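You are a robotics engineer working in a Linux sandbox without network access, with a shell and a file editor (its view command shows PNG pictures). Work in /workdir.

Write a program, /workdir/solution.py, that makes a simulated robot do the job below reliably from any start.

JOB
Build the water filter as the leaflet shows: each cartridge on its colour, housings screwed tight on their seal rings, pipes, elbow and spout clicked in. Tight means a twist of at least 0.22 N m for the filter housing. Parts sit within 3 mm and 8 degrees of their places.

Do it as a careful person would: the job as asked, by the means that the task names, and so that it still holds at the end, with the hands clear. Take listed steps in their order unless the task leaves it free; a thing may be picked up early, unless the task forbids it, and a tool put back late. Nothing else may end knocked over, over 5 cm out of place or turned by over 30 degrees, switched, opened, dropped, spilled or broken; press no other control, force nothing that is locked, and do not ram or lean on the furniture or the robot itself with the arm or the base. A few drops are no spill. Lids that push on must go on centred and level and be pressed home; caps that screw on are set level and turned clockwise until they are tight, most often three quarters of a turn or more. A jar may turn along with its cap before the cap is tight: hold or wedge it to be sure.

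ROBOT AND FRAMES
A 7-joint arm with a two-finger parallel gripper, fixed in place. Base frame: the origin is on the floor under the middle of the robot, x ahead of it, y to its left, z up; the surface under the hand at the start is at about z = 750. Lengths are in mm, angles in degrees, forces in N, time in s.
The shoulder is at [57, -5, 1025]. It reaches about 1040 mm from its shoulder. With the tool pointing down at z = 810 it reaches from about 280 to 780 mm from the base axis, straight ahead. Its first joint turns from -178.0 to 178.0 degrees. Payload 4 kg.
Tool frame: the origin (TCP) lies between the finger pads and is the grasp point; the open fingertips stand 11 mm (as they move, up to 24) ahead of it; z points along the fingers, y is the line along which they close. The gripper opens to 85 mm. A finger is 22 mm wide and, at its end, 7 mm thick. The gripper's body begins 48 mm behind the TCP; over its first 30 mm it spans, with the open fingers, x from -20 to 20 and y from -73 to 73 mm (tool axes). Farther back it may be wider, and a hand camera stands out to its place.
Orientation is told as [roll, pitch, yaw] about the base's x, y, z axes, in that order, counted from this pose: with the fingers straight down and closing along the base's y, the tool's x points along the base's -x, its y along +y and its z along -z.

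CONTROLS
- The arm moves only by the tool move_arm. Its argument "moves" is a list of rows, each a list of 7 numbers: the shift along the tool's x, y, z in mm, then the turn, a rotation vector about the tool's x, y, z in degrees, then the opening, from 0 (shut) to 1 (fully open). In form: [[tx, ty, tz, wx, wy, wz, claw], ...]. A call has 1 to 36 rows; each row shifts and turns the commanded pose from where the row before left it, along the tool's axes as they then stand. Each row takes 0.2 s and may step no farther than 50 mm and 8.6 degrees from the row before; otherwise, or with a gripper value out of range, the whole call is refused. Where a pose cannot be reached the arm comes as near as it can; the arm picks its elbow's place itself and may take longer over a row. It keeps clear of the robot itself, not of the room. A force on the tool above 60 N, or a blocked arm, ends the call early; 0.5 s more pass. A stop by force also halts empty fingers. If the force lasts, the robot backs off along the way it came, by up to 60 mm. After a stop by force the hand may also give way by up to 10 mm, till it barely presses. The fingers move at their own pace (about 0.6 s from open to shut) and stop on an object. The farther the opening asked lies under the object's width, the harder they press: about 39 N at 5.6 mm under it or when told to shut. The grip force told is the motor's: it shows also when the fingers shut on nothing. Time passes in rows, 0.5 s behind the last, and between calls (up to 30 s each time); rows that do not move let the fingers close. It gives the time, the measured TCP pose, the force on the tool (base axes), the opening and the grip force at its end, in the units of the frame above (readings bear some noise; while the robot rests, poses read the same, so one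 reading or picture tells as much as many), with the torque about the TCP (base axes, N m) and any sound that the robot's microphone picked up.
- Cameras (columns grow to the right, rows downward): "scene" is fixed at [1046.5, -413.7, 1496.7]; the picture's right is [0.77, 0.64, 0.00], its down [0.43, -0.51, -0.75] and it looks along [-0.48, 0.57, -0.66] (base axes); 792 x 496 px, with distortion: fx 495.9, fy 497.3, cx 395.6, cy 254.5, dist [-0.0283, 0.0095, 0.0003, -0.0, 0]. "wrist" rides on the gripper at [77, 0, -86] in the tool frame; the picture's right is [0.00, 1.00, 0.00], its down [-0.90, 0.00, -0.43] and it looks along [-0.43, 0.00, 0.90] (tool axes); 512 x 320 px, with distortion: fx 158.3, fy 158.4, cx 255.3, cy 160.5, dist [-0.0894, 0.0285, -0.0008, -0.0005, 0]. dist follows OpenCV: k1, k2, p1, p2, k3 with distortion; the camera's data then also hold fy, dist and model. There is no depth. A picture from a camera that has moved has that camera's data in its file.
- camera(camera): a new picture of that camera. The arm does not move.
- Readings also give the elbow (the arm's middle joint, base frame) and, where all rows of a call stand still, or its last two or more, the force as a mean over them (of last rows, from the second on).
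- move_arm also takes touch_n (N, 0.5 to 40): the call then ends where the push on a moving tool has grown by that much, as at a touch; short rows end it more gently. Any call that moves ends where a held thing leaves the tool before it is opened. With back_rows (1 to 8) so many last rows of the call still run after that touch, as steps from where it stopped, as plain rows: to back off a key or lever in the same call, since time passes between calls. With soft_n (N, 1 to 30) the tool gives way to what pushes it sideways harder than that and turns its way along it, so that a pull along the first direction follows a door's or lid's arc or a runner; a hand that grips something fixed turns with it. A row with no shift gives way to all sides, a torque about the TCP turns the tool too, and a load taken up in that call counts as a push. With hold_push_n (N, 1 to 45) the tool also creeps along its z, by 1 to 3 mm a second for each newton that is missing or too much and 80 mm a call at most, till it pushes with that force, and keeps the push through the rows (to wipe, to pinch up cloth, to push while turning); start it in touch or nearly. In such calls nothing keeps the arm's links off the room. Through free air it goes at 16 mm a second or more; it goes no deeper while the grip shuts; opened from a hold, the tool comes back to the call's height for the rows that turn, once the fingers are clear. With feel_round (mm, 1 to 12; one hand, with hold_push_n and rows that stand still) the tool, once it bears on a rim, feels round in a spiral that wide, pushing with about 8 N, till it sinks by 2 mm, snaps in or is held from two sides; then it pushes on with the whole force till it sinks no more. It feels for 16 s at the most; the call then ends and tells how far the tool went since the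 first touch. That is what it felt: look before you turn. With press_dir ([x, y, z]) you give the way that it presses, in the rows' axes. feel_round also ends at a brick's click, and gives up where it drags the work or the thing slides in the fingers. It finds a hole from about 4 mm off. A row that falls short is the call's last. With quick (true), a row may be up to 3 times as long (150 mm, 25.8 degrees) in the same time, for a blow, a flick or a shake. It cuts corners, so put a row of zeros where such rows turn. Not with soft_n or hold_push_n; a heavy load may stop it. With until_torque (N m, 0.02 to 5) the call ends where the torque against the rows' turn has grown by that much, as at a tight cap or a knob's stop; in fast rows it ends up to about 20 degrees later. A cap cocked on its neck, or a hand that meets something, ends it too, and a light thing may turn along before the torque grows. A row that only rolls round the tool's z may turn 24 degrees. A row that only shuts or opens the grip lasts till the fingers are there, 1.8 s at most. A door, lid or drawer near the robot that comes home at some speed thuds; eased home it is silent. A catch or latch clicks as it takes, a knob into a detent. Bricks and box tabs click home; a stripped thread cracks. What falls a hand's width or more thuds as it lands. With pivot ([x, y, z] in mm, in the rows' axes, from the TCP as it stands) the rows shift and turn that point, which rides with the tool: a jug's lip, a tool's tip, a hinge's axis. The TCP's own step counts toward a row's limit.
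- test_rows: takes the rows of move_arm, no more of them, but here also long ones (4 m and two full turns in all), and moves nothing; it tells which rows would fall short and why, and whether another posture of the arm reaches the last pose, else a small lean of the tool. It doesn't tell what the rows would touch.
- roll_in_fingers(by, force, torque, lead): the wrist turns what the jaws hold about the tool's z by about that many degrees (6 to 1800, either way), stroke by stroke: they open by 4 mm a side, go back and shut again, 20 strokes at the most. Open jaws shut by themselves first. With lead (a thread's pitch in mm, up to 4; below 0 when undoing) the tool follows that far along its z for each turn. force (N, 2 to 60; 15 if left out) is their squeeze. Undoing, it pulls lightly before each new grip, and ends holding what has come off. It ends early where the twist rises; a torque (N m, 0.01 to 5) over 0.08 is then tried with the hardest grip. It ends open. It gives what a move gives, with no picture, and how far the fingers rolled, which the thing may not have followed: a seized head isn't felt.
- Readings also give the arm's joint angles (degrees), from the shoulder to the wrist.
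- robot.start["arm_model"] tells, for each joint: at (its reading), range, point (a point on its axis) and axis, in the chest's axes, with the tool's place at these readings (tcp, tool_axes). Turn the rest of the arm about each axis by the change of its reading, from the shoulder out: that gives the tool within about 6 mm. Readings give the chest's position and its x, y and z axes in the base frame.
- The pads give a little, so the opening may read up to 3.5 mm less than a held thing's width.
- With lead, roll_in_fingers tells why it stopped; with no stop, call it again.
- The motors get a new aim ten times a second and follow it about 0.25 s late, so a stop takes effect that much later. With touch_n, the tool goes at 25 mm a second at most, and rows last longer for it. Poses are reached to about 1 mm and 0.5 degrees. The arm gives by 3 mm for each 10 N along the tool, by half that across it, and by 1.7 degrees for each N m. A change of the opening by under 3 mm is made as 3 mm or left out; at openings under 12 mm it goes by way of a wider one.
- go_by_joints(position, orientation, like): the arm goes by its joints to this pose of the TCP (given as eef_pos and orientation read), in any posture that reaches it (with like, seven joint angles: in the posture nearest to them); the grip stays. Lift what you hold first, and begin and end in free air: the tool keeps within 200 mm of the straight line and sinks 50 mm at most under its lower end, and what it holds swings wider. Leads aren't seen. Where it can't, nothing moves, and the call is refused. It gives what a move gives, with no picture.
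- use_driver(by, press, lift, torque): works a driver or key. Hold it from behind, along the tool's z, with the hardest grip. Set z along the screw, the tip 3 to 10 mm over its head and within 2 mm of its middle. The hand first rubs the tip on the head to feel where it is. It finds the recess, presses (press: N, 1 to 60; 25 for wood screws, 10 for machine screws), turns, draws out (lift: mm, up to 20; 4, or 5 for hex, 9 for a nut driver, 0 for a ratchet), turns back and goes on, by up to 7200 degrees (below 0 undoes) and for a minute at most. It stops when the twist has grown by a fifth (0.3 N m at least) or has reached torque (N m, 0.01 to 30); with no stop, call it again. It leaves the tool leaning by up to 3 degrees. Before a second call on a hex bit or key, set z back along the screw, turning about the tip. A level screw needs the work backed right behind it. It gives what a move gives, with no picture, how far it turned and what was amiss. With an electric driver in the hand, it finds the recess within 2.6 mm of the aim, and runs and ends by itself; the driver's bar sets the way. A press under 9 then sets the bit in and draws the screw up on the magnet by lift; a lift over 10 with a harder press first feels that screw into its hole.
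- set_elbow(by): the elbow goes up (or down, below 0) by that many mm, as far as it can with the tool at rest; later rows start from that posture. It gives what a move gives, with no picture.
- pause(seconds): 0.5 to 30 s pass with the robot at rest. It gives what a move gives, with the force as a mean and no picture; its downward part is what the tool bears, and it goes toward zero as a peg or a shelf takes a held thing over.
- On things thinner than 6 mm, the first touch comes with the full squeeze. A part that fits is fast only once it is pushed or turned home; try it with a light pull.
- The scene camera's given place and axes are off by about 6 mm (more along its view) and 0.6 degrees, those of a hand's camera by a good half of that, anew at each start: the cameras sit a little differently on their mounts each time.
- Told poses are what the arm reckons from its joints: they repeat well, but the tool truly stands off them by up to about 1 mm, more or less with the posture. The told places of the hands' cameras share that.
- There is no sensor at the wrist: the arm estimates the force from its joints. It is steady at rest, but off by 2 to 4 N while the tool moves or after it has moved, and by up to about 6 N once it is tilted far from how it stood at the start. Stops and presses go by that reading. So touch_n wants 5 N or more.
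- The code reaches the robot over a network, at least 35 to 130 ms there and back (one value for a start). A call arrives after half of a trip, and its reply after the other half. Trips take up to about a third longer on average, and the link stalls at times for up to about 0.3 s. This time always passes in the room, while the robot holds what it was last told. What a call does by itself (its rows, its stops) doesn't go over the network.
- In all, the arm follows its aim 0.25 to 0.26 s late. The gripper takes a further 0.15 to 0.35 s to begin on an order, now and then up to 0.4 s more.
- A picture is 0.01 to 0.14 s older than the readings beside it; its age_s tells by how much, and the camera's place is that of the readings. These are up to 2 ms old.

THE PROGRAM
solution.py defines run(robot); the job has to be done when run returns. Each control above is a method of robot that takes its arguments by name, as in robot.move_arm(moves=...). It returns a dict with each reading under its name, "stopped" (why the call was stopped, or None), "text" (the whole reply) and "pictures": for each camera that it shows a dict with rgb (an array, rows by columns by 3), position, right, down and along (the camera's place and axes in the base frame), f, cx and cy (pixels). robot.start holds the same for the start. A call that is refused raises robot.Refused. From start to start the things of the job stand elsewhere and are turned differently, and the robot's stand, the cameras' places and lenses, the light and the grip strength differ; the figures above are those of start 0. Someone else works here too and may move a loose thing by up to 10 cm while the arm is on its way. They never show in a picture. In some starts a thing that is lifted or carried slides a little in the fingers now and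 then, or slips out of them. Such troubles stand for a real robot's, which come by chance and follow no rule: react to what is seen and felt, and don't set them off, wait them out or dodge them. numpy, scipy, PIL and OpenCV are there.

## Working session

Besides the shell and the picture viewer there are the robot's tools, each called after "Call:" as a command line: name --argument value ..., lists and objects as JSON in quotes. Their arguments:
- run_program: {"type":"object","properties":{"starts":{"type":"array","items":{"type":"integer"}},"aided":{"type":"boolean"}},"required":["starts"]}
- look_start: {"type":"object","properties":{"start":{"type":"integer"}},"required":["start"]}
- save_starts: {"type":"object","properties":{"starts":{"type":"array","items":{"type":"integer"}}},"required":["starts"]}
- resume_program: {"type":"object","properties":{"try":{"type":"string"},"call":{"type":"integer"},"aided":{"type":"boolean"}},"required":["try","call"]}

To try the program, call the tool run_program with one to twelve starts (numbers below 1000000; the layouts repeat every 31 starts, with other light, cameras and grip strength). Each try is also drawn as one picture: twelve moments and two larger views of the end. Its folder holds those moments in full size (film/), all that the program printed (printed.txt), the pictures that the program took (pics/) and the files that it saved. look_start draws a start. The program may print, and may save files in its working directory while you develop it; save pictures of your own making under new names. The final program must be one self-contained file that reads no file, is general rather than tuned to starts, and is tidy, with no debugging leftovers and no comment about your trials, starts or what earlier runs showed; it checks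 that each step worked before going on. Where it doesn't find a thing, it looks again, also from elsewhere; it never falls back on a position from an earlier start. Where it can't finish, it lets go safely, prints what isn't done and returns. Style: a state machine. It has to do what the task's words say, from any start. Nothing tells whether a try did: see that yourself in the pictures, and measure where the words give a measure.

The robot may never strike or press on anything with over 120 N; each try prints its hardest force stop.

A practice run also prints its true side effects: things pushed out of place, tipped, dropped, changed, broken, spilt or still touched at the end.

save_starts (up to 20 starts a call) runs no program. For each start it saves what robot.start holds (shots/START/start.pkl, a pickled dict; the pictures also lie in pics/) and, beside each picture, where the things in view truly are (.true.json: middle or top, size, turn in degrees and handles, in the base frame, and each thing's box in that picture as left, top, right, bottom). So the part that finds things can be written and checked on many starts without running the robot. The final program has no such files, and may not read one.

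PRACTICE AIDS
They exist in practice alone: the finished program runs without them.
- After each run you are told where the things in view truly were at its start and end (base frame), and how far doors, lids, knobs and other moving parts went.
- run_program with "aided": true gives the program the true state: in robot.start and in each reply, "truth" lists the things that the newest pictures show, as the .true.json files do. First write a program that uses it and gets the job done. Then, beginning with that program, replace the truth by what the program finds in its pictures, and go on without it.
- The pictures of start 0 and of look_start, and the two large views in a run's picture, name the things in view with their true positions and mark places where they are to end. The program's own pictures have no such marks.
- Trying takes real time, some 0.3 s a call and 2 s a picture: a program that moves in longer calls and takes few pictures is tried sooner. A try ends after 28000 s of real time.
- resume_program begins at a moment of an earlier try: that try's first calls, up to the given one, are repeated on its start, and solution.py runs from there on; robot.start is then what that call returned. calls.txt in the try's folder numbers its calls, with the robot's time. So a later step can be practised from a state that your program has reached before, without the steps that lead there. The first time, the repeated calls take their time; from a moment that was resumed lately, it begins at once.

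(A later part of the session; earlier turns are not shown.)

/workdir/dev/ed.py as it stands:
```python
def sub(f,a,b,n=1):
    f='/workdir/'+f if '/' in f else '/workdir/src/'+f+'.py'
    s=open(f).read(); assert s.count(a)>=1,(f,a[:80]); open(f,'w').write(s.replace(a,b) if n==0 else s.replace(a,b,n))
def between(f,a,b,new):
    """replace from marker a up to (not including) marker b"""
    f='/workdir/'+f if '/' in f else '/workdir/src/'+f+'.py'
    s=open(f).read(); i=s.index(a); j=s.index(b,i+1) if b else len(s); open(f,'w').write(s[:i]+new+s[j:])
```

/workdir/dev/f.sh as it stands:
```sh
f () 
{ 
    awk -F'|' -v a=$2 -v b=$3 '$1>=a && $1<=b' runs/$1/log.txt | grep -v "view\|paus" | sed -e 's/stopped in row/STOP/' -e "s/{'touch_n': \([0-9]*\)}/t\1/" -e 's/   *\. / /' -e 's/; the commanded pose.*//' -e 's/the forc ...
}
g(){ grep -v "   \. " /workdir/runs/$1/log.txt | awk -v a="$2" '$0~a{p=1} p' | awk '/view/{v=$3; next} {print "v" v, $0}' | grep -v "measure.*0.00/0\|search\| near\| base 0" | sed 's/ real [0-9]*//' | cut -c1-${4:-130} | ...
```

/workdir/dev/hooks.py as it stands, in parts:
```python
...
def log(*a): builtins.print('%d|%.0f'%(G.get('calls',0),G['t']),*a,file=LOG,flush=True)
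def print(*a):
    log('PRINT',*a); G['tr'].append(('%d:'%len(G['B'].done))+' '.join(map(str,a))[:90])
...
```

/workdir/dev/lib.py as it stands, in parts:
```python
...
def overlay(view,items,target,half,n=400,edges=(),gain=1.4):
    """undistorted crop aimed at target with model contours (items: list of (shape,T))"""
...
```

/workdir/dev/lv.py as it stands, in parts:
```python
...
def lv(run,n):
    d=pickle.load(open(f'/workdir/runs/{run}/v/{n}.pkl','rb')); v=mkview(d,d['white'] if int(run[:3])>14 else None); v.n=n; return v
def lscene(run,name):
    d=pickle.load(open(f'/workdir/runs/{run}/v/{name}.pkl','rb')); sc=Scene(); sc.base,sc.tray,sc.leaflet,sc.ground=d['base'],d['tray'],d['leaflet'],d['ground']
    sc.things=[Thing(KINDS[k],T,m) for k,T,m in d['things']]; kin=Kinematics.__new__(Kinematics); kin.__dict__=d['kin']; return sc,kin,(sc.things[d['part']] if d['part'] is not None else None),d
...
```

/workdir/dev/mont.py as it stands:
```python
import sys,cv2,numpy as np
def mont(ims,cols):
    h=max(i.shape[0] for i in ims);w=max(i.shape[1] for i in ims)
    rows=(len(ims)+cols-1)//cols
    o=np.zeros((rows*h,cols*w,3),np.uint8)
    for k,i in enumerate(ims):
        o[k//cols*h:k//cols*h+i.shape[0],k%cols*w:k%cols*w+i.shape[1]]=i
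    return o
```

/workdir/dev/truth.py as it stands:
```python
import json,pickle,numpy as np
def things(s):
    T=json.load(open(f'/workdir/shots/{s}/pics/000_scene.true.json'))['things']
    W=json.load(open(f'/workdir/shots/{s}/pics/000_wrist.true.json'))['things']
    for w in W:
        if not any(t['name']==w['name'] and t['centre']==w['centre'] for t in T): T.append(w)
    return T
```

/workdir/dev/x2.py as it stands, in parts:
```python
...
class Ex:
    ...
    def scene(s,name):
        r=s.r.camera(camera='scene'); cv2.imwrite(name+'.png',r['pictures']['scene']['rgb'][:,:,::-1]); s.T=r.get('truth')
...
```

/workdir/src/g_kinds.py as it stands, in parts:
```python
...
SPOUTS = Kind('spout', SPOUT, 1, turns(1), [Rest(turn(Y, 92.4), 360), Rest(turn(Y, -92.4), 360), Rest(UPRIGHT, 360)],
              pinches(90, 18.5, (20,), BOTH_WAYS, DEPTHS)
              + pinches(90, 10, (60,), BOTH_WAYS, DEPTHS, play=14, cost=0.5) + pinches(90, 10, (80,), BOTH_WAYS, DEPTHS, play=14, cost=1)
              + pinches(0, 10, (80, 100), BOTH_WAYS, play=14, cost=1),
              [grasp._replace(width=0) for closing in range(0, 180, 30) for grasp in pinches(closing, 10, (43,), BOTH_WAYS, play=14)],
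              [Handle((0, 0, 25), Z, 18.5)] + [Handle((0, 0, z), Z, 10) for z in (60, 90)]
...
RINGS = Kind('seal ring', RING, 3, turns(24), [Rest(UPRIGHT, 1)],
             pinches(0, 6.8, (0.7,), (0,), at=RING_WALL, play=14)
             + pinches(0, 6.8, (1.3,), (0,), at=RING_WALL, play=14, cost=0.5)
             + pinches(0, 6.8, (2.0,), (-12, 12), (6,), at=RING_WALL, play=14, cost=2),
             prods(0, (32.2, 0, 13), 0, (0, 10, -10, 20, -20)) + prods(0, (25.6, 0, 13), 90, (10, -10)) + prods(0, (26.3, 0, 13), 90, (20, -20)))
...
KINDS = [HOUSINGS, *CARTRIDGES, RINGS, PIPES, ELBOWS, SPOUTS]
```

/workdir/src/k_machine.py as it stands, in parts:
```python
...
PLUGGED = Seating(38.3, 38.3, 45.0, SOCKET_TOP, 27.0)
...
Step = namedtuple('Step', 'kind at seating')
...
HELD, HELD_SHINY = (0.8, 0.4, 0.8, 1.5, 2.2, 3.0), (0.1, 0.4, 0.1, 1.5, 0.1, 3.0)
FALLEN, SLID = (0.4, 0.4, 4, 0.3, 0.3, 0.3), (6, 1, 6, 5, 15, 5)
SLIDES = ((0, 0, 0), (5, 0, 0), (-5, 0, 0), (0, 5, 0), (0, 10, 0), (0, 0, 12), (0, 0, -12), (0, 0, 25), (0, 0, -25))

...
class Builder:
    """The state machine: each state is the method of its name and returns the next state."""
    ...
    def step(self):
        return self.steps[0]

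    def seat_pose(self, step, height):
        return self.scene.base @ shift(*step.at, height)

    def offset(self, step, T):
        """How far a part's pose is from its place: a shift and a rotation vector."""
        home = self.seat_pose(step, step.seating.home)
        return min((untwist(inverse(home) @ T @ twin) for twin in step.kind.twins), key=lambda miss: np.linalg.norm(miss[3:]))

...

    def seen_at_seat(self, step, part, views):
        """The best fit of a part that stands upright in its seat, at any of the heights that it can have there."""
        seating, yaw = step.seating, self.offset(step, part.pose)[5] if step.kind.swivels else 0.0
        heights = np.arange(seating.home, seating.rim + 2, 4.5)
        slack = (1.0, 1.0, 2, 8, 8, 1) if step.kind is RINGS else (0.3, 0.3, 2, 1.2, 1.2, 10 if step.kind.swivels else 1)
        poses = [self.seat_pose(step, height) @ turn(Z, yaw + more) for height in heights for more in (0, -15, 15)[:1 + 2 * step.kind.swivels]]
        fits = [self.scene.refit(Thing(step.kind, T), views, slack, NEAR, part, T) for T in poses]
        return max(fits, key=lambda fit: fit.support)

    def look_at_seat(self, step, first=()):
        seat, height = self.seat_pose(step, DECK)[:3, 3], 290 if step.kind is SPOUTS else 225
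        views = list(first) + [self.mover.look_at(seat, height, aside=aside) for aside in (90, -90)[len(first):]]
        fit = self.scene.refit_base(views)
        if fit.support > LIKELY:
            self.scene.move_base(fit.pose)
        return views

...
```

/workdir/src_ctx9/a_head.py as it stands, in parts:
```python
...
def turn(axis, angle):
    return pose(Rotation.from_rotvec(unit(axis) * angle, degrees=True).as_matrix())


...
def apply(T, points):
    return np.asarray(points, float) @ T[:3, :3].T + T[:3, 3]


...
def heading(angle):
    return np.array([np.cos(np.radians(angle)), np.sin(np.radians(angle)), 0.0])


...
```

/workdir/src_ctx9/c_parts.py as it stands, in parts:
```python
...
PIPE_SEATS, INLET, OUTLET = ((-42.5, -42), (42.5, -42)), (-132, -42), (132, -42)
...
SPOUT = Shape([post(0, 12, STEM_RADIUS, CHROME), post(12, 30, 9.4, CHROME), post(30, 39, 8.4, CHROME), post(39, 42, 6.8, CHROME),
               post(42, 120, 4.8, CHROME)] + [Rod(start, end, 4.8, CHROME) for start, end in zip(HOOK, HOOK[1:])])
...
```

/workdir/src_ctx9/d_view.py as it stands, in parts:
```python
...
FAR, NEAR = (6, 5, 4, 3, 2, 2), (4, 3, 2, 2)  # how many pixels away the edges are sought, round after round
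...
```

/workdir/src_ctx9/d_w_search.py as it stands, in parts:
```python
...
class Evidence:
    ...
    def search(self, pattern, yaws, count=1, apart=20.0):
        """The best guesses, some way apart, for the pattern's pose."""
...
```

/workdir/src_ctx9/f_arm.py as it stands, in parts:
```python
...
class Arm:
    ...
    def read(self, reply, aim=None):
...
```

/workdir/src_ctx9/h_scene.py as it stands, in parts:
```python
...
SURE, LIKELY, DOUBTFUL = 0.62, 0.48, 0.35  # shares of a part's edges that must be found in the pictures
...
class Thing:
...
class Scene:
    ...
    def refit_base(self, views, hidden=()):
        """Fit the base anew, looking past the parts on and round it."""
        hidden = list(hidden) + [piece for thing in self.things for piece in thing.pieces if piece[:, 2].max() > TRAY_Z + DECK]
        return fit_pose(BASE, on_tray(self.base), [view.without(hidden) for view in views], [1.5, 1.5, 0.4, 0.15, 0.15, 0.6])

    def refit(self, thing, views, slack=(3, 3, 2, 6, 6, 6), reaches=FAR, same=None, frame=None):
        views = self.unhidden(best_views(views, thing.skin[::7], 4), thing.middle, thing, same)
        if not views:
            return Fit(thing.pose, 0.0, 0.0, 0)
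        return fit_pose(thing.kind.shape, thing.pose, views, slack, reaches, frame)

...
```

```bash
cd /workdir; . dev/f.sh; echo 165; f 024_start165 841 861 110; echo 157; f 024_start157 873 917 100; echo 159;  f 024_start159 950 984 100
```

```text
165
841  inhand 0.28/93 loose 0.42   [0.0 0.0 0.0 0.0 0.0 0.0]
841  base 0.89/59 [0.15, 0.19, -0.06, -0.0, 0.04, 0.05]
842 move 2 t9 p [610.3 96.3 842.4] F [2.5 1.6 0.1] Mz -0.04 w 20.1   
844 move 3  p [610.6 96.2 839.1] F [2.2 1.2 -0.5] Mz -0.02 w 20.1   
845 move 3  p [610.8 96.3 836.8] F [1.9 2.4 -0.0] Mz -0.19 w 20.1   
846 move 3  p [611.1 96.4 835.8] F [0.9 1.5 3.9] Mz -0.11 w 20.1   
847 move 3  p [610.9 96.3 835.7] F [0.8 1.9 7.1] Mz -0.12 w 20.1   
848 move 3  p [610.9 96.3 835.6] F [0.5 1.7 11.8] Mz -0.16 w 20.1   
849 move 16  p [610.7 96.0 831.4] F [3.1 1.4 6.0] Mz -0.05 w 20.1   
850 move 3  p [610.9 96.1 830.2] F [1.5 0.7 7.9] Mz 0.01 w 20.1   
851 move 3  p [610.8 96.0 830.0] F [1.9 0.7 11.3] Mz 0.09 w 20.1   
852 move 3  p [610.8 96.0 829.8] F [0.4 0.2 16.1] Mz 0.07 w 20.1   
853 move 3  p [610.9 95.9 828.9] F [2.0 1.4 19.9] Mz 0.06 w 20.1   
854 move 3  p [610.7 96.0 826.5] F [3.1 -0.5 20.4] Mz 0.22 w 20.1   
855 move 3  p [610.7 95.9 824.0] F [2.9 -0.2 20.6] Mz 0.18 w 20.1   
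856 move 5  p [611.1 96.0 824.4] F [0.8 2.4 7.8] Mz 0.01 w 20.1   
857 move 3  p [611.1 96.1 824.5] F [2.7 2.6 3.2] Mz 0.03 w 20.1   
858 move 3  p [611.2 96.1 824.6] F [3.6 2.9 1.7] Mz 0.04 w 20.1   
859 move 1  p [609.9 96.3 823.2] F [2.6 1.4 1.2] Mz 0.08 w 40.8   
860 move 4  p [582.8 81.1 855.0] F [3.2 2.6 -0.7] Mz -0.08 w 40.8   
860 CHECK 12 spout real 1406
157
873  inhand 0.51/125 loose 0.51   [-0.0 -0.0 -0.0 0.0 0.0 0.0]
873  base 0.82/35 [0.02, -0.06, 0.04, -0.01, -0.0, -0.01]
874 move 2 t9 p [553.5 158.3 878.8] F [0.6 -0.1 0.5] Mz 0.14 w 9.9   
876 move 3  p [553.4 158.5 875.8] F [0.7 -2.5 0.6] Mz 0.59 w 9.9   
877 move 3  p [553.6 158.7 874.2] F [0.5 -2.7 2.5] Mz 0.50 w 9.9   
878 move 3  p [554.1 158.5 873.9] F [-0.2 -1.9 8.2] Mz 0.57 w 9.9   
879 move 3  p [553.9 158.2 873.7] F [0.2 -0.1 13.3] Mz 0.56 w 9.9   
880 move 16  p [554.2 157.9 872.9] F [1.6 -1.3 10.7] Mz 0.45 w 9.9   
881 move 16  p [553.6 158.0 872.2] F [1.8 -1.1 8.5] Mz 0.34 w 9.9   
882 move 3  p [553.6 158.1 872.1] F [0.5 -0.8 14.4] Mz 0.32 w 9.9   
883 move 4  p [554.6 158.2 872.4] F [2.0 -1.7 3.9] Mz 0.38 w 9.9   
884 move 3  p [554.2 158.1 872.6] F [1.7 -1.4 2.9] Mz 0.30 w 9.9   
885 move 3 t11 p [553.9 157.8 884.2] F [-0.7 -1.1 -3.0] Mz 0.47 w 9.9   
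887  inhand 0.38/129 loose 0.38   [-0.0 -0.0 -0.0 0.0 0.0 0.0]
887  base 0.84/36 [0.07, -0.11, -0.03, 0.01, 0.0, 0.0]
888 move 2 t9 p [554.9 157.8 878.9] F [-1.0 -0.6 -0.3] Mz 0.43 w 9.9   
890 move 3  p [555.0 158.0 876.1] F [-1.1 -0.6 -3.2] Mz 0.35 w 9.9   
891 move 3  p [555.2 157.8 873.7] F [0.6 -1.1 -1.4] Mz 0.25 w 9.9   
892 move 3  p [555.7 157.9 872.3] F [-0.2 -2.8 2.5] Mz 0.58 w 9.9   
893 move 3  p [555.7 157.6 872.1] F [1.1 -2.1 9.8] Mz 0.60 w 9.9   
894 move 16  p [556.3 157.0 871.6] F [1.9 -1.0 5.5] Mz 0.29 w 9.9   
895 move 3  p [555.8 157.0 871.5] F [1.7 -0.3 11.5] Mz 0.33 w 9.9   
896 move 16  p [556.3 156.8 870.6] F [1.7 -1.0 11.4] Mz 0.30 w 9.9   
897 move 4  p [556.1 157.3 871.0] F [1.0 -0.6 1.0] Mz 0.29 w 9.9   
898 move 3 t11 p [556.0 157.4 884.5] F [0.5 -1.8 -1.1] Mz 0.23 w 9.9   
900  inhand 0.41/125 loose 0.41   [-0.0 -0.0 -0.0 0.0 0.0 0.0]
900  base 0.82/36 [0.04, 0.19, 0.08, -0.0, -0.01, -0.12]
901 move 3 t9 p [550.7 159.2 879.1] F [1.0 -0.1 0.6] Mz 0.28 w 9.9   
903 move 3  p [550.4 158.6 876.4] F [1.2 -1.1 -0.2] Mz 0.39 w 9.9   
904 move 3  p [550.5 158.6 873.0] F [0.1 -0.5 -1.7] Mz 0.35 w 9.9   
905 move 3  p [550.8 158.7 871.7] F [1.4 -0.7 2.1] Mz 0.34 w 9.9   
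906 move 3  p [551.1 158.8 871.5] F [-0.5 -0.6 9.7] Mz 0.35 w 9.9   
907 move 16  p [552.4 158.8 870.6] F [0.7 -2.0 7.2] Mz 0.35 w 9.9   
908 move 3  p [551.0 158.6 870.7] F [0.1 -1.2 14.2] Mz 0.28 w 9.9   
909 move 16  p [550.8 158.4 869.7] F [-0.1 -2.0 10.2] Mz 0.62 w 9.9   
910 move 3  p [550.5 158.5 869.6] F [-1.1 -1.9 16.3] Mz 0.62 w 9.9   
911 move 3  p [549.7 158.4 869.0] F [0.3 -0.1 19.3] Mz 0.45 w 9.9   
912 move 3  p [549.1 158.6 867.0] F [0.6 -1.0 21.4] Mz 0.59 w 9.9   
913 move 3  p [548.3 158.5 866.5] F [-1.1 -0.7 29.0] Mz 0.59 w 9.9   
914 move 6  p [550.5 158.5 867.3] F [2.3 1.0 3.0] Mz 0.27 w 9.9   
915 move 1  p [550.0 158.0 865.3] F [0.4 -0.5 1.2] Mz 0.38 w 29.7   
916 move 4  p [512.9 169.6 887.5] F [0.8 -2.8 0.1] Mz 0.53 w 29.7   
916 CHECK 12 spout real 1505
159
950  inhand 0.47/81 loose 0.53   [-0.0 0.0 0.0 0.0 0.0 0.0]
950  base 0.00/0 [-0.0, 0.0, -0.06, 0.01, 0.0, 0.0]
951 move 2 t9 p [650.1 147.6 903.0] F [3.4 4.4 0.9] Mz -0.63 w 10.0   
953 move 3  p [650.4 147.4 900.8] F [2.9 3.7 0.3] Mz -0.62 w 10.0   
954 move 3  p [650.6 147.4 898.0] F [2.9 3.4 2.0] Mz -0.44 w 10.0   
955 move 3  p [651.0 147.6 897.9] F [2.4 3.2 6.7] Mz -0.57 w 10.0   
956 move 3  p [650.3 147.4 897.7] F [2.7 3.0 11.2] Mz -0.58 w 10.0   
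957 move 16  p [649.5 147.3 896.6] F [3.0 2.4 11.3] Mz -0.47 w 10.0   
958 move 16  p [648.9 147.3 895.9] F [1.5 2.4 7.8] Mz -0.37 w 10.0   
959 move 3  p [648.5 147.2 895.7] F [0.8 2.6 12.1] Mz -0.35 w 10.0   
960 move 4  p [649.1 147.3 896.0] F [1.2 3.2 5.2] Mz -0.39 w 10.0   
961 move 3  p [648.4 146.6 896.1] F [2.1 3.7 1.2] Mz -0.33 w 10.0   
962 move 3 t11 p [648.6 146.3 910.2] F [3.1 1.9 -0.2] Mz -0.38 w 10.0   
965 move 7 t11 p [649.1 146.6 940.3] F [3.2 1.5 -0.2] Mz -0.27 w 10.0   
967  inhand 0.46/81 loose 0.71 again 0.51 0.45  [-0.0 0.0 0.0 0.0 0.0 0.0]
967  base 0.00/0 [-0.0, 0.0, -0.06, 0.01, 0.0, 0.0]
968 move 7 t9 p [651.7 145.8 903.5] F [4.2 2.0 0.4] Mz -0.39 w 10.0   
970 move 3  p [651.9 146.3 901.3] F [4.1 2.1 0.2] Mz -0.48 w 10.0   
971 move 3  p [652.1 146.4 898.5] F [4.3 2.5 1.1] Mz -0.48 w 10.0   
972 move 3  p [652.2 146.4 896.2] F [4.6 2.0 3.0] Mz -0.33 w 10.0   
973 move 3  p [652.1 146.5 896.0] F [4.0 1.9 8.4] Mz -0.23 w 10.0   
974 move 3  p [652.1 146.7 895.9] F [4.1 1.9 12.5] Mz -0.40 w 10.0   
975 move 16  p [652.5 146.9 894.9] F [4.6 1.6 11.8] Mz -0.36 w 10.0   
976 move 3  p [651.6 147.0 894.3] F [4.4 1.6 14.3] Mz -0.32 w 10.0   
977 move 3  p [650.7 147.0 892.1] F [4.1 2.1 15.9] Mz -0.35 w 10.0   
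978 move 3  p [650.7 146.7 888.7] F [4.2 3.0 16.4] Mz -0.43 w 10.0   
979 move 3  p [650.2 146.8 885.9] F [3.8 3.5 16.1] Mz -0.46 w 10.0   
980 move 3  p [650.3 147.3 882.3] F [3.1 2.4 15.6] Mz -0.36 w 10.0   
981 move 4  p [651.8 146.9 882.6] F [3.1 3.4 5.0] Mz -0.38 w 10.0   
982 move 3  p [651.7 146.9 882.6] F [3.9 3.2 2.9] Mz -0.38 w 10.0   
983 move 1  p [651.7 146.9 882.5] F [3.7 3.0 2.1] Mz -0.40 w 29.5   
984 move 4  p [620.6 155.7 915.0] F [4.3 3.7 1.7] Mz -0.51 w 29.5   
984 CHECK 12 spout real 1604
```

```bash
cd /workdir; cat dev/t12.py; python3 dev/t12.py spout 022 023 024 | cut -c1-170; python3 dev/lv.py 4 024_start165:140 024_start165:141 024_start165:142 024_start165:143 024_start157:156 024_start157:158 024_start159:171 024_start159:173
```

```text
import re,sys,glob,numpy as np
kind=sys.argv[1]
for f in sorted(sum([glob.glob(f'/workdir/runs/{p}*/log.txt') for p in sys.argv[2:]],[])):
    L=open(f).read().split('\n'); plan=''
    for i,l in enumerate(L):
        if ' plan ' in l: plan=l
        if re.search(r' CARRY \d+ .*'+kind,l): c=i
        if re.search(r' SEAT \d+ .*'+kind,l):
            j=next(k for k in range(i+1,len(L)) if re.search(r'\d [A-Z_]{4,} ',L[k]))
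            ih=[x for x in L[c:j] if 'inhand' in x]; mv=[x for x in L[i:j] if '. move' in x]
            P=lambda x:np.array(re.search(r'p \[(.*?)\]',x).group(1).split(),float)
            hov=[x for x in mv if "'touch_n': 9" in x]; sn=[x for x in mv if 'snap' in x]
            r=P(hov[-1]); u=r[:2]/np.hypot(*r[:2]); e=P(mv[-3])-P(hov[1])
            print(f.split('/')[3][:3],f.split('/')[3][9:],re.search(r'w\d+ gc.*',plan).group(0)[:30],'tries',len(hov)-1,'snap' if sn else '----','end r%.1f t%.1f z%.1f'%(e[:2]@u,np.cross(np.r_[u,0],e)[2],e[2]),'sup',' '.join(x.split()[2][:4] for x in ih[:3]),re.search(r'\[.*\]',ih[0]).group(0)[:15],re.search(r'\[.*\]',ih[2]).group(0)[:15],L[j].split()[1])
022 124 w10 gc1.1 lean 40>45 r 918>701 tries 2 snap end r1.1 t-0.1 z-20.5 sup 0.78 0.62 0.51 [-1.3 0.8 -0.8  [0.0 0.0 0.0 0. CHECK
022 129 w10 gc1.0 lean 15>14 r 763>577 tries 2 snap end r-0.8 t-2.1 z-17.3 sup 0.62 0.77 0.56 [0.5 0.1 -0.1 - [0.0 0.0 0.0 0. CHECK
022 138 w10 gc1.6 lean 28>59 r 841>662 tries 2 snap end r2.2 t-3.2 z-19.1 sup 0.72 0.52 0.46 [-2.3 0.6 0.2 - [-0.0 -0.0 0.0  CHECK
022 148 w18 gc1.1 lean 47>44 r 708>716 tries 1 snap end r2.2 t-0.3 z-19.0 sup 0.39 0.31 0.24 [0.0 0.0 0.0 0. [0.0 0.0 0.0 0. CHECK
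023 125 w18 gc1.1 lean 32>59 r 758>754 tries 1 snap end r-1.3 t0.0 z-15.8 sup 0.68 0.81 0.71 [-1.5 0.3 -1.0  [-0.5 -0.5 -0.6 CHECK
023 132 w18 gc0.6 lean 44>45 r 650>707 tries 1 snap end r1.4 t0.7 z-18.1 sup 0.44 0.42 0.42 [-0.0 0.0 -0.0  [-0.0 0.0 -0.0  CHECK
023 133 w18 gc1.1 lean 47>44 r 569>693 tries 1 ---- end r1.4 t-0.5 z-19.5 sup 0.44 0.75 0.72 [-0.0 0.0 -0.0  [-0.0 0.0 -0.0  CHECK
023 140 w18 gc1.1 lean 47>45 r 716>702 tries 3 ---- end r-5.9 t0.3 z-19.7 sup 0.52 0.74 0.82 [0.0 -0.0 0.0 0 [-1.3 -0.0 -1.0 CHECK
023 140 w10 gc0.5 lean 52>59 r 765>718 tries 7 ---- end r-0.7 t-3.8 z-11.8 sup 0.64 0.57 0.61 [-0.6 0.7 0.1 0 [0.0 -0.0 0.0 0 PRINT
023 140 w10 gc0.5 lean 52>59 r 763>718 tries 2 snap end r0.8 t3.9 z-17.5 sup 0.62 0.60 0.66 [0.5 0.7 0.7 0. [0.0 0.0 0.0 0. CHECK
023 141 w10 gc1.6 lean 40>45 r 896>691 tries 1 snap end r0.5 t0.3 z-16.9 sup 0.78 0.56 0.51 [0.1 0.3 0.1 -0 [0.0 0.0 0.0 0. CHECK
023 145 w18 gc1.1 lean 47>44 r 706>657 tries 1 ---- end r0.2 t-0.6 z-11.1 sup 0.29 0.62 0.52 [-1.1 0.6 -2.5  [-0.0 -0.0 -0.0 CHECKTraceback (most recent call last):
  File "/workdir/dev/t12.py", line 13, in <module>
    r=P(hov[-1]); u=r[:2]/np.hypot(*r[:2]); e=P(mv[-3])-P(hov[1])
                                                ~~^^^^
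IndexError: list index out of range
```

View /workdir/dev/z.png

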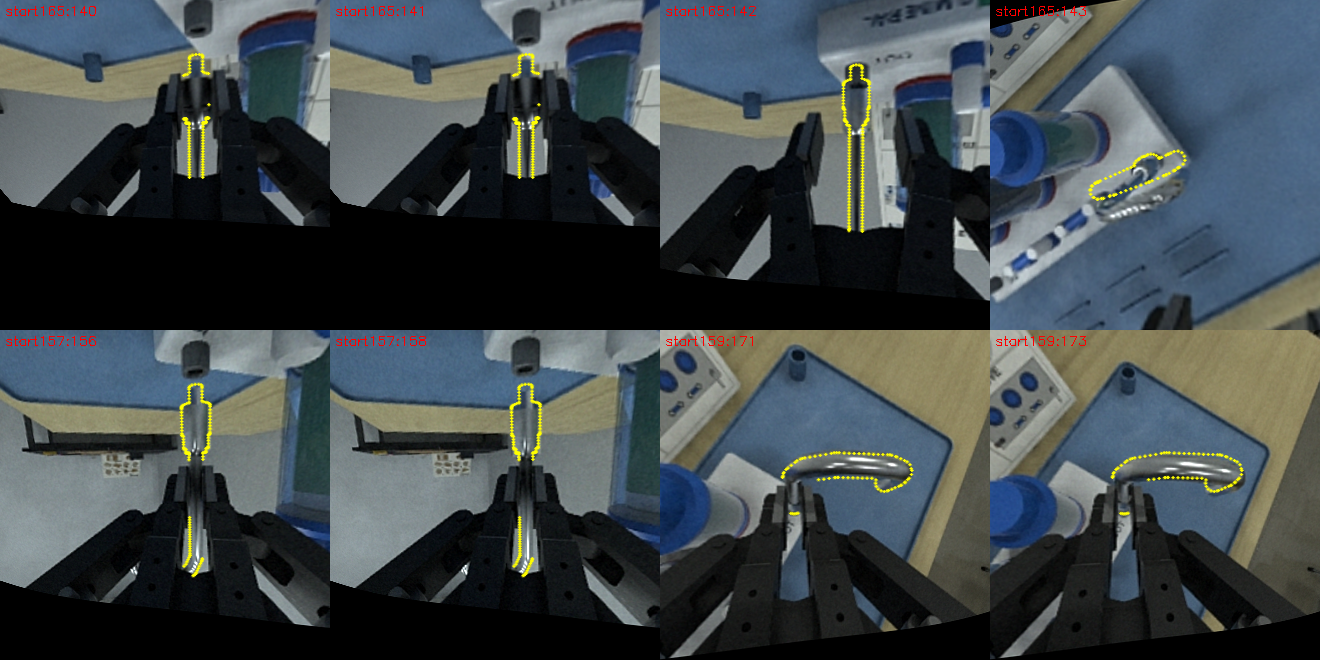

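```bash
cd /workdir; . dev/f.sh; for d in runs/02[0-4]_*; do r=${d#runs/}; l=$(grep -v "   \. " $d/log.txt | awk '/ SEAT .*spout/{p=1} /INSPECT/{p=0} p' | grep -E "atseat|PRESS|SWIVEL|PRINT| SEAT " | sed -E 's/^[0-9]+\|[0-9]+ +//; s/ [0-9]+ spout real [0-9]+//; s/atseat //; s/\/[0-9]+//' | grep -v "^0\.[01]" | head -8 | tr '\n' ' ' | cut -c1-330); [ -n "$l" ] && echo "${r/_start/:} $l"; done
```

```text
020:3116 SEAT 0.56 [-0.7 0.6 5.1 1.6 0.5 26.2] SWIVEL 0.58 [-1.3 -0.8 0.1 -0.3 0.8 0.7] 
021:12403 SEAT 0.45 [0.2 -0.2 -0.5 0.4 1.2 101.6] SWIVEL 0.66 [0.3 -0.0 -1.0 1.1 -0.1 0.5] 
022:124 SEAT 0.67 [-0.3 0.1 -2.1 0.6 1.1 42.0] SWIVEL 0.61 [-0.1 -0.1 -0.5 0.9 0.5 -0.1] 
022:129 SEAT 0.62 [-0.0 -0.2 -0.7 1.3 0.2 0.2] 
022:138 SEAT 0.53 [0.0 -0.0 -1.9 0.3 1.8 24.7] SWIVEL 0.52 [-0.2 -0.2 0.5 1.1 -0.0 3.5] SWIVEL 0.60 [-0.0 0.1 -0.2 1.2 0.1 -1.3] 
022:148 SEAT 0.66 [0.1 -0.0 -1.1 0.3 0.1 74.5] SWIVEL 0.66 [0.2 0.1 -2.3 0.1 -0.5 -0.1] 
023:125 SEAT 0.57 [-0.0 -0.1 -0.1 0.4 -0.1 -135.0] SWIVEL 0.64 [0.2 0.2 -4.5 0.5 0.0 -118.3] SWIVEL 0.62 [0.2 0.0 -2.3 -0.1 0.3 -26.0] SWIVEL 0.60 [0.2 0.1 -1.9 -0.4 -0.2 -0.5] 
023:132 SEAT 0.58 [0.3 -0.1 -2.3 -0.1 0.1 89.2] SWIVEL 0.69 [0.1 0.0 -1.7 0.2 -0.2 1.0] 
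023:133 SEAT 0.70 [0.0 -0.1 5.2 1.9 -1.3 76.1] PRESS 0.66 [-0.1 0.0 -3.5 0.8 -0.3 74.7] SWIVEL 0.70 [0.2 0.1 -1.8 -0.2 -0.2 -0.6] 
023:140 SEAT 0.20 [0.1 -0.1 2.2 1.7 -2.4 68.4] PRINT CHECK: the spout is not in its seat 0.21 [0.2 0.3 -1.4 1.5 -1.6 -129.7] 0.20 [0.3 0.2 -2.1 0.4 -1.9 -102.7] SEAT PRINT SEAT: the spout does not go into its seat SEAT 
023:141 SEAT 0.52 [-0.4 0.1 1.8 0.5 -0.7 28.4] SWIVEL 0.48 [-0.0 -0.1 0.4 0.5 -0.4 0.0] 
023:145 SEAT 0.49 [0.3 -0.1 4.0 0.3 1.0 80.2] PRESS 0.48 [0.1 0.1 -2.4 1.0 0.1 84.3] SWIVEL 0.56 [-0.1 -0.0 -0.7 0.1 -0.4 3.8] SWIVEL 0.56 [0.2 0.1 -0.4 -0.1 0.1 -0.9] 
023:150 SEAT 0.80 [0.4 -0.2 0.6 -1.4 0.9 89.8] SWIVEL 0.65 [-0.0 -0.2 -1.4 -0.0 0.2 -0.2] 
024:157 SEAT PRINT CHECK: the spout is not in its seat SEAT 0.68 [-0.0 0.0 -2.2 -0.4 -0.6 2.9] 
024:158 SEAT 0.51 [0.1 -0.0 -1.6 0.3 0.1 75.8] SWIVEL 0.70 [0.0 0.1 -1.8 0.5 0.3 -0.4] 
024:159 SEAT PRINT CHECK: the spout is not in its seat SEAT 0.50 [-0.0 0.0 -1.8 -0.7 1.0 72.5] SWIVEL 0.45 [0.0 -0.1 1.4 0.3 1.1 -0.2] 
024:162 SEAT 0.66 [-0.3 0.1 0.3 0.1 0.4 91.5] SWIVEL 0.66 [0.1 -0.1 -0.8 0.7 0.4 -3.2] SWIVEL 0.53 [0.0 -0.3 0.1 0.5 0.2 1.0] 
024:165 SEAT 0.55 [-0.4 -0.1 12.8 1.8 -1.0 64.2] PRINT CHECK: the spout is not in its seat 0.33 [-0.2 -0.2 3.9 0.9 -0.1 18.5] 0.40 [-0.2 -0.1 5.6 1.4 -1.4 64.0] 0.34 [-0.2 -0.2 13.1 1.5 -0.7 76.5] 0.27 [-0.5 -0.2 6.2 0.8 -3.2 125.6] 0.25 [-0.4 -0.5 13.4 -0.2 1.6 -167.9] 
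024:166 SEAT 0.53 [0.1 0.0 -0.7 -0.6 0.3 121.0] SWIVEL 0.69 [0.5 -0.1 -1.4 -0.4 0.1 -0.3] 
024:167 SEAT 0.52 [0.2 0.2 -1.2 0.5 -0.1 90.8] SWIVEL 0.63 [0.1 0.0 -1.7 1.0 -0.1 0.5] 
024:168 SEAT 0.52 [0.0 -0.3 -2.2 -0.7 0.8 28.0] SWIVEL 0.52 [0.0 -0.0 -0.1 -0.2 0.2 -0.1] 
```

```bash
cd /workdir; . dev/f.sh; for d in runs/02[0-4]_*; do r=${d#runs/}; n=$(grep " PRESS .*spout" $d/log.txt | head -1 | cut -d'|' -f1); [ -n "$n" ] && { echo == $r; f $r $((n+4)) $((n+18)) 90 | sed -n '1,/CHECK/p' | sed 's/Mz [-0-9.]* //' | cut -d' ' -f2- ; }; done | head -60
```

```text
== 023_start133
move 4 t9 p [694.8 100.4 871.0] F [-1.5 0.1 0.7] w 23.6   
move 1  p [694.7 100.5 870.8] F [-1.4 0.2 0.8] w 10.0   
move 4 t7 p [695.2 100.5 870.9] F [-1.0 0.1 -0.3] w 10.0 STOP 3: touch
move 3  p [695.2 100.2 870.9] F [-2.9 0.0 4.0] w 10.0   
move 3  p [694.8 100.1 870.8] F [-2.2 0.9 8.3] w 10.0   
move 3  p [694.5 100.0 870.6] F [-1.5 0.3 11.6] w 10.0   
move 3  p [694.5 99.9 869.9] F [-2.2 0.6 14.0] w 10.0   
move 3  p [694.7 100.2 865.9] F [0.0 0.4 12.2] w 10.0  snap 
move 4  p [695.7 100.4 866.0] F [-2.6 -0.1 7.8] w 10.0   
move 3  p [695.7 100.5 866.0] F [0.3 0.1 2.5] w 10.0   
move 1  p [694.6 100.6 864.0] F [-0.6 0.2 0.8] w 23.6   
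move 1  p [694.6 100.8 868.7] F [-0.9 -0.5 0.4] w 23.6   
move 3  p [674.6 88.6 906.5] F [-1.6 0.0 -0.1] w 23.6   
CHECK 12 spout real 2093
== 023_start145
move 4 t9 p [620.8 240.7 871.0] F [-1.9 -1.5 1.9] w 24.4   
move 1  p [621.3 240.2 871.5] F [-1.9 -2.1 1.7] w 9.9   
move 4 t7 p [621.5 240.0 871.6] F [-1.9 -1.9 -0.4] w 9.9 STOP 3: touch
move 3  p [621.4 240.0 871.6] F [-3.0 -2.4 3.8] w 9.9   
move 3  p [621.6 239.9 871.5] F [-5.4 -3.3 8.6] w 9.9   
move 3  p [621.0 239.9 871.0] F [-3.5 -2.6 10.7] w 9.9   
move 3  p [620.8 240.0 870.4] F [-0.6 -2.4 13.7] w 9.9   
move 3  p [621.0 239.9 866.6] F [-0.3 -1.1 15.8] w 9.9  snap 
move 4  p [621.8 240.3 866.7] F [-0.5 -2.4 7.0] w 9.9   
move 3  p [621.9 240.4 866.7] F [0.2 -2.1 4.3] w 9.9   
move 1  p [620.5 240.8 865.0] F [-0.5 -0.5 2.0] w 24.4   
move 1  p [621.2 240.3 870.4] F [-2.4 -0.9 0.6] w 24.4   
move 4  p [602.2 226.9 909.9] F [-1.1 -1.3 -0.7] w 24.4   
CHECK 12 spout real 3661
```

```bash
cd /workdir; cat dev/lib.py; cat > dev/t16.py <<'EOF'
exec(open('/workdir/dev/lv.py').read().split("if __name__")[0])
import glob,re
def cases(kind,pats,state='CHECK'):
    for f in sorted(sum([glob.glob(f'/workdir/runs/{p}*/log.txt') for p in pats],[])):
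        run=f.split('/')[3]; L=[l for l in open(f).read().split('\n') if '   . ' not in l]; prev=''
        for i,l in enumerate(L):
            m=re.search(r'\d ([A-Z_]{4,}) (\d+) (.*) real',l)
            if not m: continue
            if m.group(1)==state and kind in m.group(3):
                j=next(k for k in range(i,len(L)) if 'atseat' in L[k] or 'PRINT' in L[k])
                yield run,prev,int(m.group(2)),[int(x.split()[-1]) for x in L[i:j] if ' view ' in x],L[j]
            prev=m.group(1)
def builder(run,n,views):
    sc,kin,_,d=lscene(run,f'step{n}'); V=[lv(run,k) for k in views]; dd=V[-1].d
    sc.base=dd['base']; sc.things=[Thing(KINDS[k],T) for k,T in dd['things']]
    b=Builder.__new__(Builder); b.scene=sc; b.part=sc.things[dd['part']]
    fit=sc.refit_base(V)
    if fit.support>LIKELY: sc.base=fit.pose
    return b,V
if __name__=='__main__':
    for run,prev,n,views,line in cases('spout',sys.argv[1:]):
        b,V=builder(run,n,views); st=Step(SPOUTS,OUTLET,PLUGGED); t0=time.time()
        fit=b.seen_at_seat(st,b.part,V)
        print(run[:3],run[9:],prev[:4],views[0],'%.2f'%fit.support,b.offset(st,fit.pose).round(1),'| was',line.split('atseat')[-1][:44],'t%.0f'%(time.time()-t0),flush=True)
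EOF
python3 dev/t16.py 024_start165 023_start133 023_start145 023_start140
```

```text
import glob,sys,pickle,json,time
sys.path.insert(0,'/workdir/dev')
for f in sorted(glob.glob('/workdir/src/[a-z]_*.py')): exec(compile(open(f).read(),f,'exec'))
from mont import mont
from truth import things
np.set_printoptions(precision=2,suppress=True,linewidth=200)
def overlay(view,items,target,half,n=400,edges=(),gain=1.4):
    """undistorted crop aimed at target with model contours (items: list of (shape,T))"""
    P=view.pose; z=unit(target-P[:3,3]); x=unit(P[:3,0]-z*(z@P[:3,0])); y=np.cross(z,x)
    g=np.linspace(-half,half,n); G=target+g[None,:,None]*x+g[:,None,None]*y
    uv=view.project(G).astype(np.float32)
    im=cv2.convertScaleAbs(cv2.remap(np.ascontiguousarray(view.rgb[:,:,::-1]),uv,None,cv2.INTER_CUBIC),alpha=gain*150/np.exp(view.white[2]))
    D=np.linalg.norm(target-P[:3,3])
    def dot(r,c):
        q=np.c_[r@x,r@y]/(r@z)[:,None]*D; q=(q+half)/(2*half)*(n-1)
        for u in q:
            if abs(u).max()<5000: cv2.circle(im,(int(u[0]*16),int(u[1]*16)),16,c,-1,cv2.LINE_AA,4)
    for sh,T in items:
        pts=visible_contours(view,sh,T)[0]
        if len(pts): dot(apply(T,pts)-P[:3,3],(0,255,255))
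    for e in edges:
        if len(e.pixels): dot(view.rays(e.pixels),(0,0,255))
    return im
def tpose(t,z=None):
    c=np.array(t['centre'],float)
    if z is not None: c[2]=z
    return shift(c)@turn(Z,t['yaw'])
def hand_mask_rough(v):
    v.free[186:]=0; v.free[186:255,205:305]=1
def mkview(d,white=None):
    v=View(dict(right=d['told'][:3,0],down=d['told'][:3,1],along=d['told'][:3,2],position=d['told'][:3,3],f=d['focus'][0],fy=d['focus'][1],cx=d['centre'][0],cy=d['centre'][1],dist=d['lens'],rgb=d['rgb']),[] if white is None else [white]*3)
    v.pose=d['pose']; v.tool=d['tool']; v.width=d['width']; v.name=d.get('name'); v.d=d; mask_hand(v,v.tool,v.width); return v
class FakeEye(Eye):
    def __init__(s): s.correction=np.eye(4)
    def place(s,v): v.pose=v.told@s.correction
def recal(V,cal,B0):
    e=FakeEye(); B=e.calibrate(cal,B0)
    for v in V: e.place(v)
    return B,e.correction
023 133 SEAT 142 0.69 [ 0.1 -0.1  4.6  1.9 -1.3 76.8] | was  0.70/207 [0.0 -0.1 5.2 1.9 -1.3 76.1] t1
023 133 PRES 144 0.67 [-0.   0.1 -4.8  0.9 -0.1 74.2] | was  0.66/178 [-0.1 0.0 -3.5 0.8 -0.3 74.7] t1
023 133 SWIV 146 0.71 [ 0.2  0.1 -1.8 -0.2 -0.2 -0.6] | was  0.70/183 [0.2 0.1 -1.8 -0.2 -0.2 -0.6] t1
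023 140 SEAT 209 0.21 [ 0.2 -0.1 -2.   0.8 -2.7 77.7] | was  0.20/234 [0.1 -0.1 2.2 1.7 -2.4 68.4] t1
023 140 SEAT 288 0.61 [  0.3   0.6  -0.5  -0.5  -0.7 -58.4] | was  0.60/255 [0.4 0.6 -0.5 -0.5 -0.7 -58.6] t1
023 140 SWIV 290 0.61 [-0.1 -0.1 -0.2  0.2  0.4  0.5] | was  0.60/211 [-0.0 -0.1 -0.2 0.2 0.4 0.4] t1
023 145 SEAT 231 0.49 [ 0.4  0.1  4.   0.4  0.9 88.9] | was  0.49/219 [0.3 -0.1 4.0 0.3 1.0 80.2] t1
023 145 PRES 233 0.48 [ 0.2  0.1 -2.4  1.   0.1 84.2] | was  0.48/172 [0.1 0.1 -2.4 1.0 0.1 84.3] t1
023 145 SWIV 235 0.56 [-0.1 -0.  -0.8  0.1 -0.4  3.8] | was  0.56/190 [-0.1 -0.0 -0.7 0.1 -0.4 3.8] t1
023 145 SWIV 237 0.57 [ 0.2  0.1 -0.5 -0.1  0.  -0.8] | was  0.56/222 [0.2 0.1 -0.4 -0.1 0.1 -0.9] t1
024 165 SEAT 142 0.55 [-0.4 -0.1 12.8  1.8 -1.  64.2] | was  0.55/232 [-0.4 -0.1 12.8 1.8 -1.0 64.2] t1
```

```bash
cd /workdir; python3 - <<'EOF'
exec(open('/workdir/dev/ed.py').read())
between('k_machine',"    def seen_at_seat(","    def look_at_seat(",'''    def seen_at_seat(self, step, part, views):
        """The best fit of a part in its seat, at any height that it can have there; on a single stem it can lean till it clicks."""
        kind, seating = step.kind, step.seating
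        yaws = self.offset(step, part.pose)[5] + np.array([0, -15, 15]) if kind.swivels else [0.0]
        slack = (1.0, 1.0, 2, 8, 8, 1) if kind is RINGS else (0.3, 0.3, 2, 1.2, 1.2, 10 if kind.swivels else 1)
        guesses = [(self.seat_pose(step, height) @ turn(Z, yaw), slack, 0.0)
                   for height in np.arange(seating.home, seating.rim + 2, 4.5) for yaw in yaws]
        if kind.swivels:
            guesses += [(self.seat_pose(step, seating.entered - 1) @ turn(heading(side), 7) @ turn(Z, yaws[0]), LEANING, 0.06)
                        for side in range(0, 360, 45)]
        fits = [(self.scene.refit(Thing(kind, T), views, slack, NEAR, part, T), handicap) for T, slack, handicap in guesses]
        return max(fits, key=lambda pair: pair[0].support - pair[1])[0]

''')
sub('k_machine',"FALLEN, SLID = (0.4, 0.4, 4, 0.3, 0.3, 0.3), (6, 1, 6, 5, 15, 5)\n","FALLEN, SLID, LEANING = (0.4, 0.4, 4, 0.3, 0.3, 0.3), (6, 1, 6, 5, 15, 5), (0.4, 0.4, 1, 3, 3, 10)\n")
EOF
(python3 dev/t16.py 023 > /tmp/a.txt & python3 dev/t16.py 024 022 > /tmp/b.txt; wait); cat /tmp/a.txt /tmp/b.txt | sed 's/  */ /g' | awk '{print}' | grep -v "SWIV" | cut -c1-120; echo; cat /tmp/a.txt /tmp/b.txt | grep SWIV | sed 's/  */ /g; s/|.*//' | cut -d' ' -f2,5- | tr '\n' ';'
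```

```text
023 125 SEAT 187 0.53 [ -0. -0.1 -0.1 0.4 -0.1 -135. ] | was 0.57/236 [-0.0 -0.1 -0.1 0.4 -0.1 -135.0] t1
023 132 SEAT 153 0.56 [ 0.3 -0.1 -2.2 -0.2 0.1 89.1] | was 0.58/239 [0.3 -0.1 -2.3 -0.1 0.1 89.2] t1
023 133 SEAT 142 0.69 [ 0.1 -0.1 4.6 1.9 -1.3 76.8] | was 0.70/207 [0.0 -0.1 5.2 1.9 -1.3 76.1] t1
023 133 PRES 144 0.67 [-0. 0.1 -4.8 0.9 -0.1 74.2] | was 0.66/178 [-0.1 0.0 -3.5 0.8 -0.3 74.7] t1
023 140 SEAT 209 0.31 [-0.2 0. 4.4 -3. -8.1 79. ] | was 0.20/234 [0.1 -0.1 2.2 1.7 -2.4 68.4] t1
023 140 SEAT 288 0.61 [ 0.3 0.6 -0.5 -0.5 -0.7 -58.4] | was 0.60/255 [0.4 0.6 -0.5 -0.5 -0.7 -58.6] t1
023 141 SEAT 137 0.52 [-0.3 0.4 -2. 0.6 -0.9 25.7] | was 0.52/266 [-0.4 0.1 1.8 0.5 -0.7 28.4] t1
023 145 SEAT 231 0.49 [ 0.4 0.1 4. 0.4 0.9 88.9] | was 0.49/219 [0.3 -0.1 4.0 0.3 1.0 80.2] t1
023 145 PRES 233 0.48 [ 0.2 0.1 -2.4 1. 0.1 84.2] | was 0.48/172 [0.1 0.1 -2.4 1.0 0.1 84.3] t1
023 150 SEAT 156 0.80 [ 0.4 -0.2 0.6 -1.4 0.9 89.9] | was 0.80/206 [0.4 -0.2 0.6 -1.4 0.9 89.8] t1
022 124 SEAT 140 0.65 [-0.3 0.1 -2.1 0.6 1.1 42. ] | was 0.67/250 [-0.3 0.1 -2.1 0.6 1.1 42.0] t1
022 129 SEAT 155 0.61 [-0.1 -0.2 -0.4 1.2 0.2 0.3] | was 0.62/199 [-0.0 -0.2 -0.7 1.3 0.2 0.2] t1
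022 138 SEAT 165 0.53 [ 0.1 -0. -2.7 0.2 1.5 25.5] | was 0.53/268 [0.0 -0.0 -1.9 0.3 1.8 24.7] t1
022 148 SEAT 161 0.67 [ 0.1 -0. -1.2 0.3 0.1 74.4] | was 0.66/206 [0.1 -0.0 -1.1 0.3 0.1 74.5] t1
024 157 SEAT 159 0.13 [ 0.1 -0.3 13.1 1.5 -0.4 42.4] | was 0.13/299 [0.1 -0.2 13.4 0.7 -2.2 40.3] t1
024 157 SEAT 177 0.69 [-0. 0. -2.2 -0.4 -0.6 2.9] | was 0.68/259 [-0.0 0.0 -2.2 -0.4 -0.6 2.9] t1
024 158 SEAT 141 0.50 [-0. -0.2 -0.8 1. -0.5 87.9] | was 0.51/220 [0.1 -0.0 -1.6 0.3 0.1 75.8] t1
024 159 SEAT 174 0.13 [-0.2 0.1 -1. 1.7 -2.2 30.5] | was 0.12/243 [-0.1 -0.1 8.9 2.0 -1.9 37.1] t1
024 159 SEAT 197 0.51 [-0. 0. -1.6 -0.7 1. 72.5] | was 0.50/238 [-0.0 0.0 -1.8 -0.7 1.0 72.5] t1
024 162 SEAT 152 0.66 [-0.4 0.1 0.3 0.1 0.4 91.6] | was 0.66/199 [-0.3 0.1 0.3 0.1 0.4 91.5] t1
024 165 SEAT 142 0.68 [-0.7 -0.2 5.4 4.6 -4.8 76.3] | was 0.55/232 [-0.4 -0.1 12.8 1.8 -1.0 64.2] t1
024 166 SEAT 144 0.53 [ 0.1 0. -0.7 -0.6 0.4 121. ] | was 0.53/293 [0.1 0.0 -0.7 -0.6 0.3 121.0] t1
024 167 SEAT 158 0.51 [ 0.1 0.2 -1.3 0.5 -0.1 90.9] | was 0.52/246 [0.2 0.2 -1.2 0.5 -0.1 90.8] t1
024 168 SEAT 190 0.53 [ 0. -0.3 -2.2 -0.7 0.8 28. ] | was 0.52/224 [0.0 -0.3 -2.2 -0.7 0.8 28.0] t1

125 0.63 [ 0.2 0.2 -4.5 0.5 0. -118.3] ;125 0.66 [ 0.2 0.1 -2.5 -0. 0.3 -25.8] ;125 0.60 [ 0.1 0.1 -1.9 -0.4 -0.2 -0.5] ;132 0.69 [ 0.1 0. -2.4 0.3 -0.2 0.9] ;133 0.71 [ 0.2 0.1 -1.8 -0.2 -0.2 -0.6] ;140 0.61 [-0.1 -0.1 -0.2 0.2 0.4 0.5] ;141 0.54 [ 0. -0.1 -1.4 0.5 -0.5 -1.3] ;145 0.56 [-0.1 -0. -0.8 0.1 -0.4 3.8] ;145 0.57 [ 0.2 0.1 -0.5 -0.1 0. -0.8] ;150 0.64 [-0. -0.1 -1.3 -0. 0.3 -0.2] ;124 0.61 [-0.1 -0.1 -0.3 0.9 0.5 0. ] ;138 0.54 [-0.2 -0.1 0.5 1. -0.1 3.7] ;138 0.58 [-0. 0.1 0.3 1.2 -0. -0.2] ;148 0.68 [ 0.2 0.1 -2.3 0.1 -0.5 0. ] ;158 0.70 [ 0. 0.1 -1.8 0.5 0.3 -0.4] ;159 0.50 [-0.1 -0.1 1.7 0.4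 1.3 -0.6] ;162 0.66 [ 0.1 -0.1 -0.8 0.8 0.4 -3.2] ;162 0.53 [ 0. -0.3 0. 0.5 0.2 1. ] ;166 0.70 [ 0.5 -0.1 -1.4 -0.4 0.1 -0.3] ;167 0.63 [ 0.1 0. -1.8 1. -0.1 0.5] ;168 0.52 [-0. 0. -0. -0.2 0.2 -0.3] ;
```

```bash
cd /workdir; cat > /tmp/t.py <<'EOF'
exec(open('/workdir/dev/t16.py').read().split("if __name__=='__main__':\n    for run")[0])
ims=[]
for run,views in (('023_start140',[209,210]),('024_start165',[142,143])):
    b,V=builder(run,12,views); st=Step(SPOUTS,OUTLET,PLUGGED); yaw=b.offset(st,b.part.pose)[5]; R=[]
    for tilt in (7,14,21):
        fits=[b.scene.refit(Thing(SPOUTS,T),V,LEANING,NEAR,b.part,T) for T in [b.seat_pose(st,44)@turn(heading(s),tilt)@turn(Z,yaw) for s in range(0,360,int(315/tilt))]]
        f=max(fits,key=lambda f:f.support); R.append(f); print(run,tilt,'%.2f'%f.support,b.offset(st,f.pose).round(1))
    f=max(R,key=lambda f:f.support)
    ims+=[overlay(v,[(SPOUT,f.pose)],apply(f.pose,SPOUT.middle),110,n=330,gain=1.2) for v in V]
cv2.imwrite('dev/z.png',mont(ims,4))
EOF
python3 /tmp/t.py;  . dev/f.sh; g 023_start140 "SEAT 12" 200 120 | grep -v "atseat 0.[01]" | sed -n '8,20p'
```

```text
023_start140 7 0.31 [-0.2  0.   4.4 -3.  -8.1 79. ]
023_start140 14 0.28 [ -0.1   0.    6.   -6.1 -14.4  69.5]
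023_start140 21 0.34 [  0.1  -0.1   6.1 -13.  -19.6  79.8]
024_start165 7 0.68 [-0.7 -0.2  5.4  4.6 -4.8 76.3]
024_start165 14 0.42 [ -0.4   0.2   6.4   8.6 -10.5  74.3]
024_start165 21 0.42 [ -0.5  -0.    5.5 -10.8  17.7  78.8]
v210 1202|1795 PRINT CHECK: the spout is not in its seat
v210 1202|1795 RECOVER 12 spout
v210 1203|1797 SURVEY 12 spout
v220 1234|1828  atseat 0.21/232 [0.2 0.3 -1.4 1.5 -1.6 -129.7]
v220 1234|1828  atseat 0.20/325 [0.3 0.2 -2.1 0.4 -1.9 -102.7]
v238 1288|1899 NEXT_STEP 12 spout
v238 1288|1899 LOCATE 12 spout
v240 1295|1928  measure spout 0.62/323 moved [0.4 -0.2 -2.6] at [776.6 153.6 785.2] up [0.92, 0.0, -0.38]
v240 1295|1928 PLAN 12 spout
v240 1295|1928  plan spout seat yaw -45 cost 7.6 w10 gc0.5 lean 52>59 r 765>718
v240 1295|1928 PICK 12 spout
v241 1301|1949  measure spout 0.51/493 moved [0.5 0.8 -1.3] at [777.1 154.4 783.9] up [0.93, 0.02, -0.36]
v241 1306|1957 CARRY 12 spout
```

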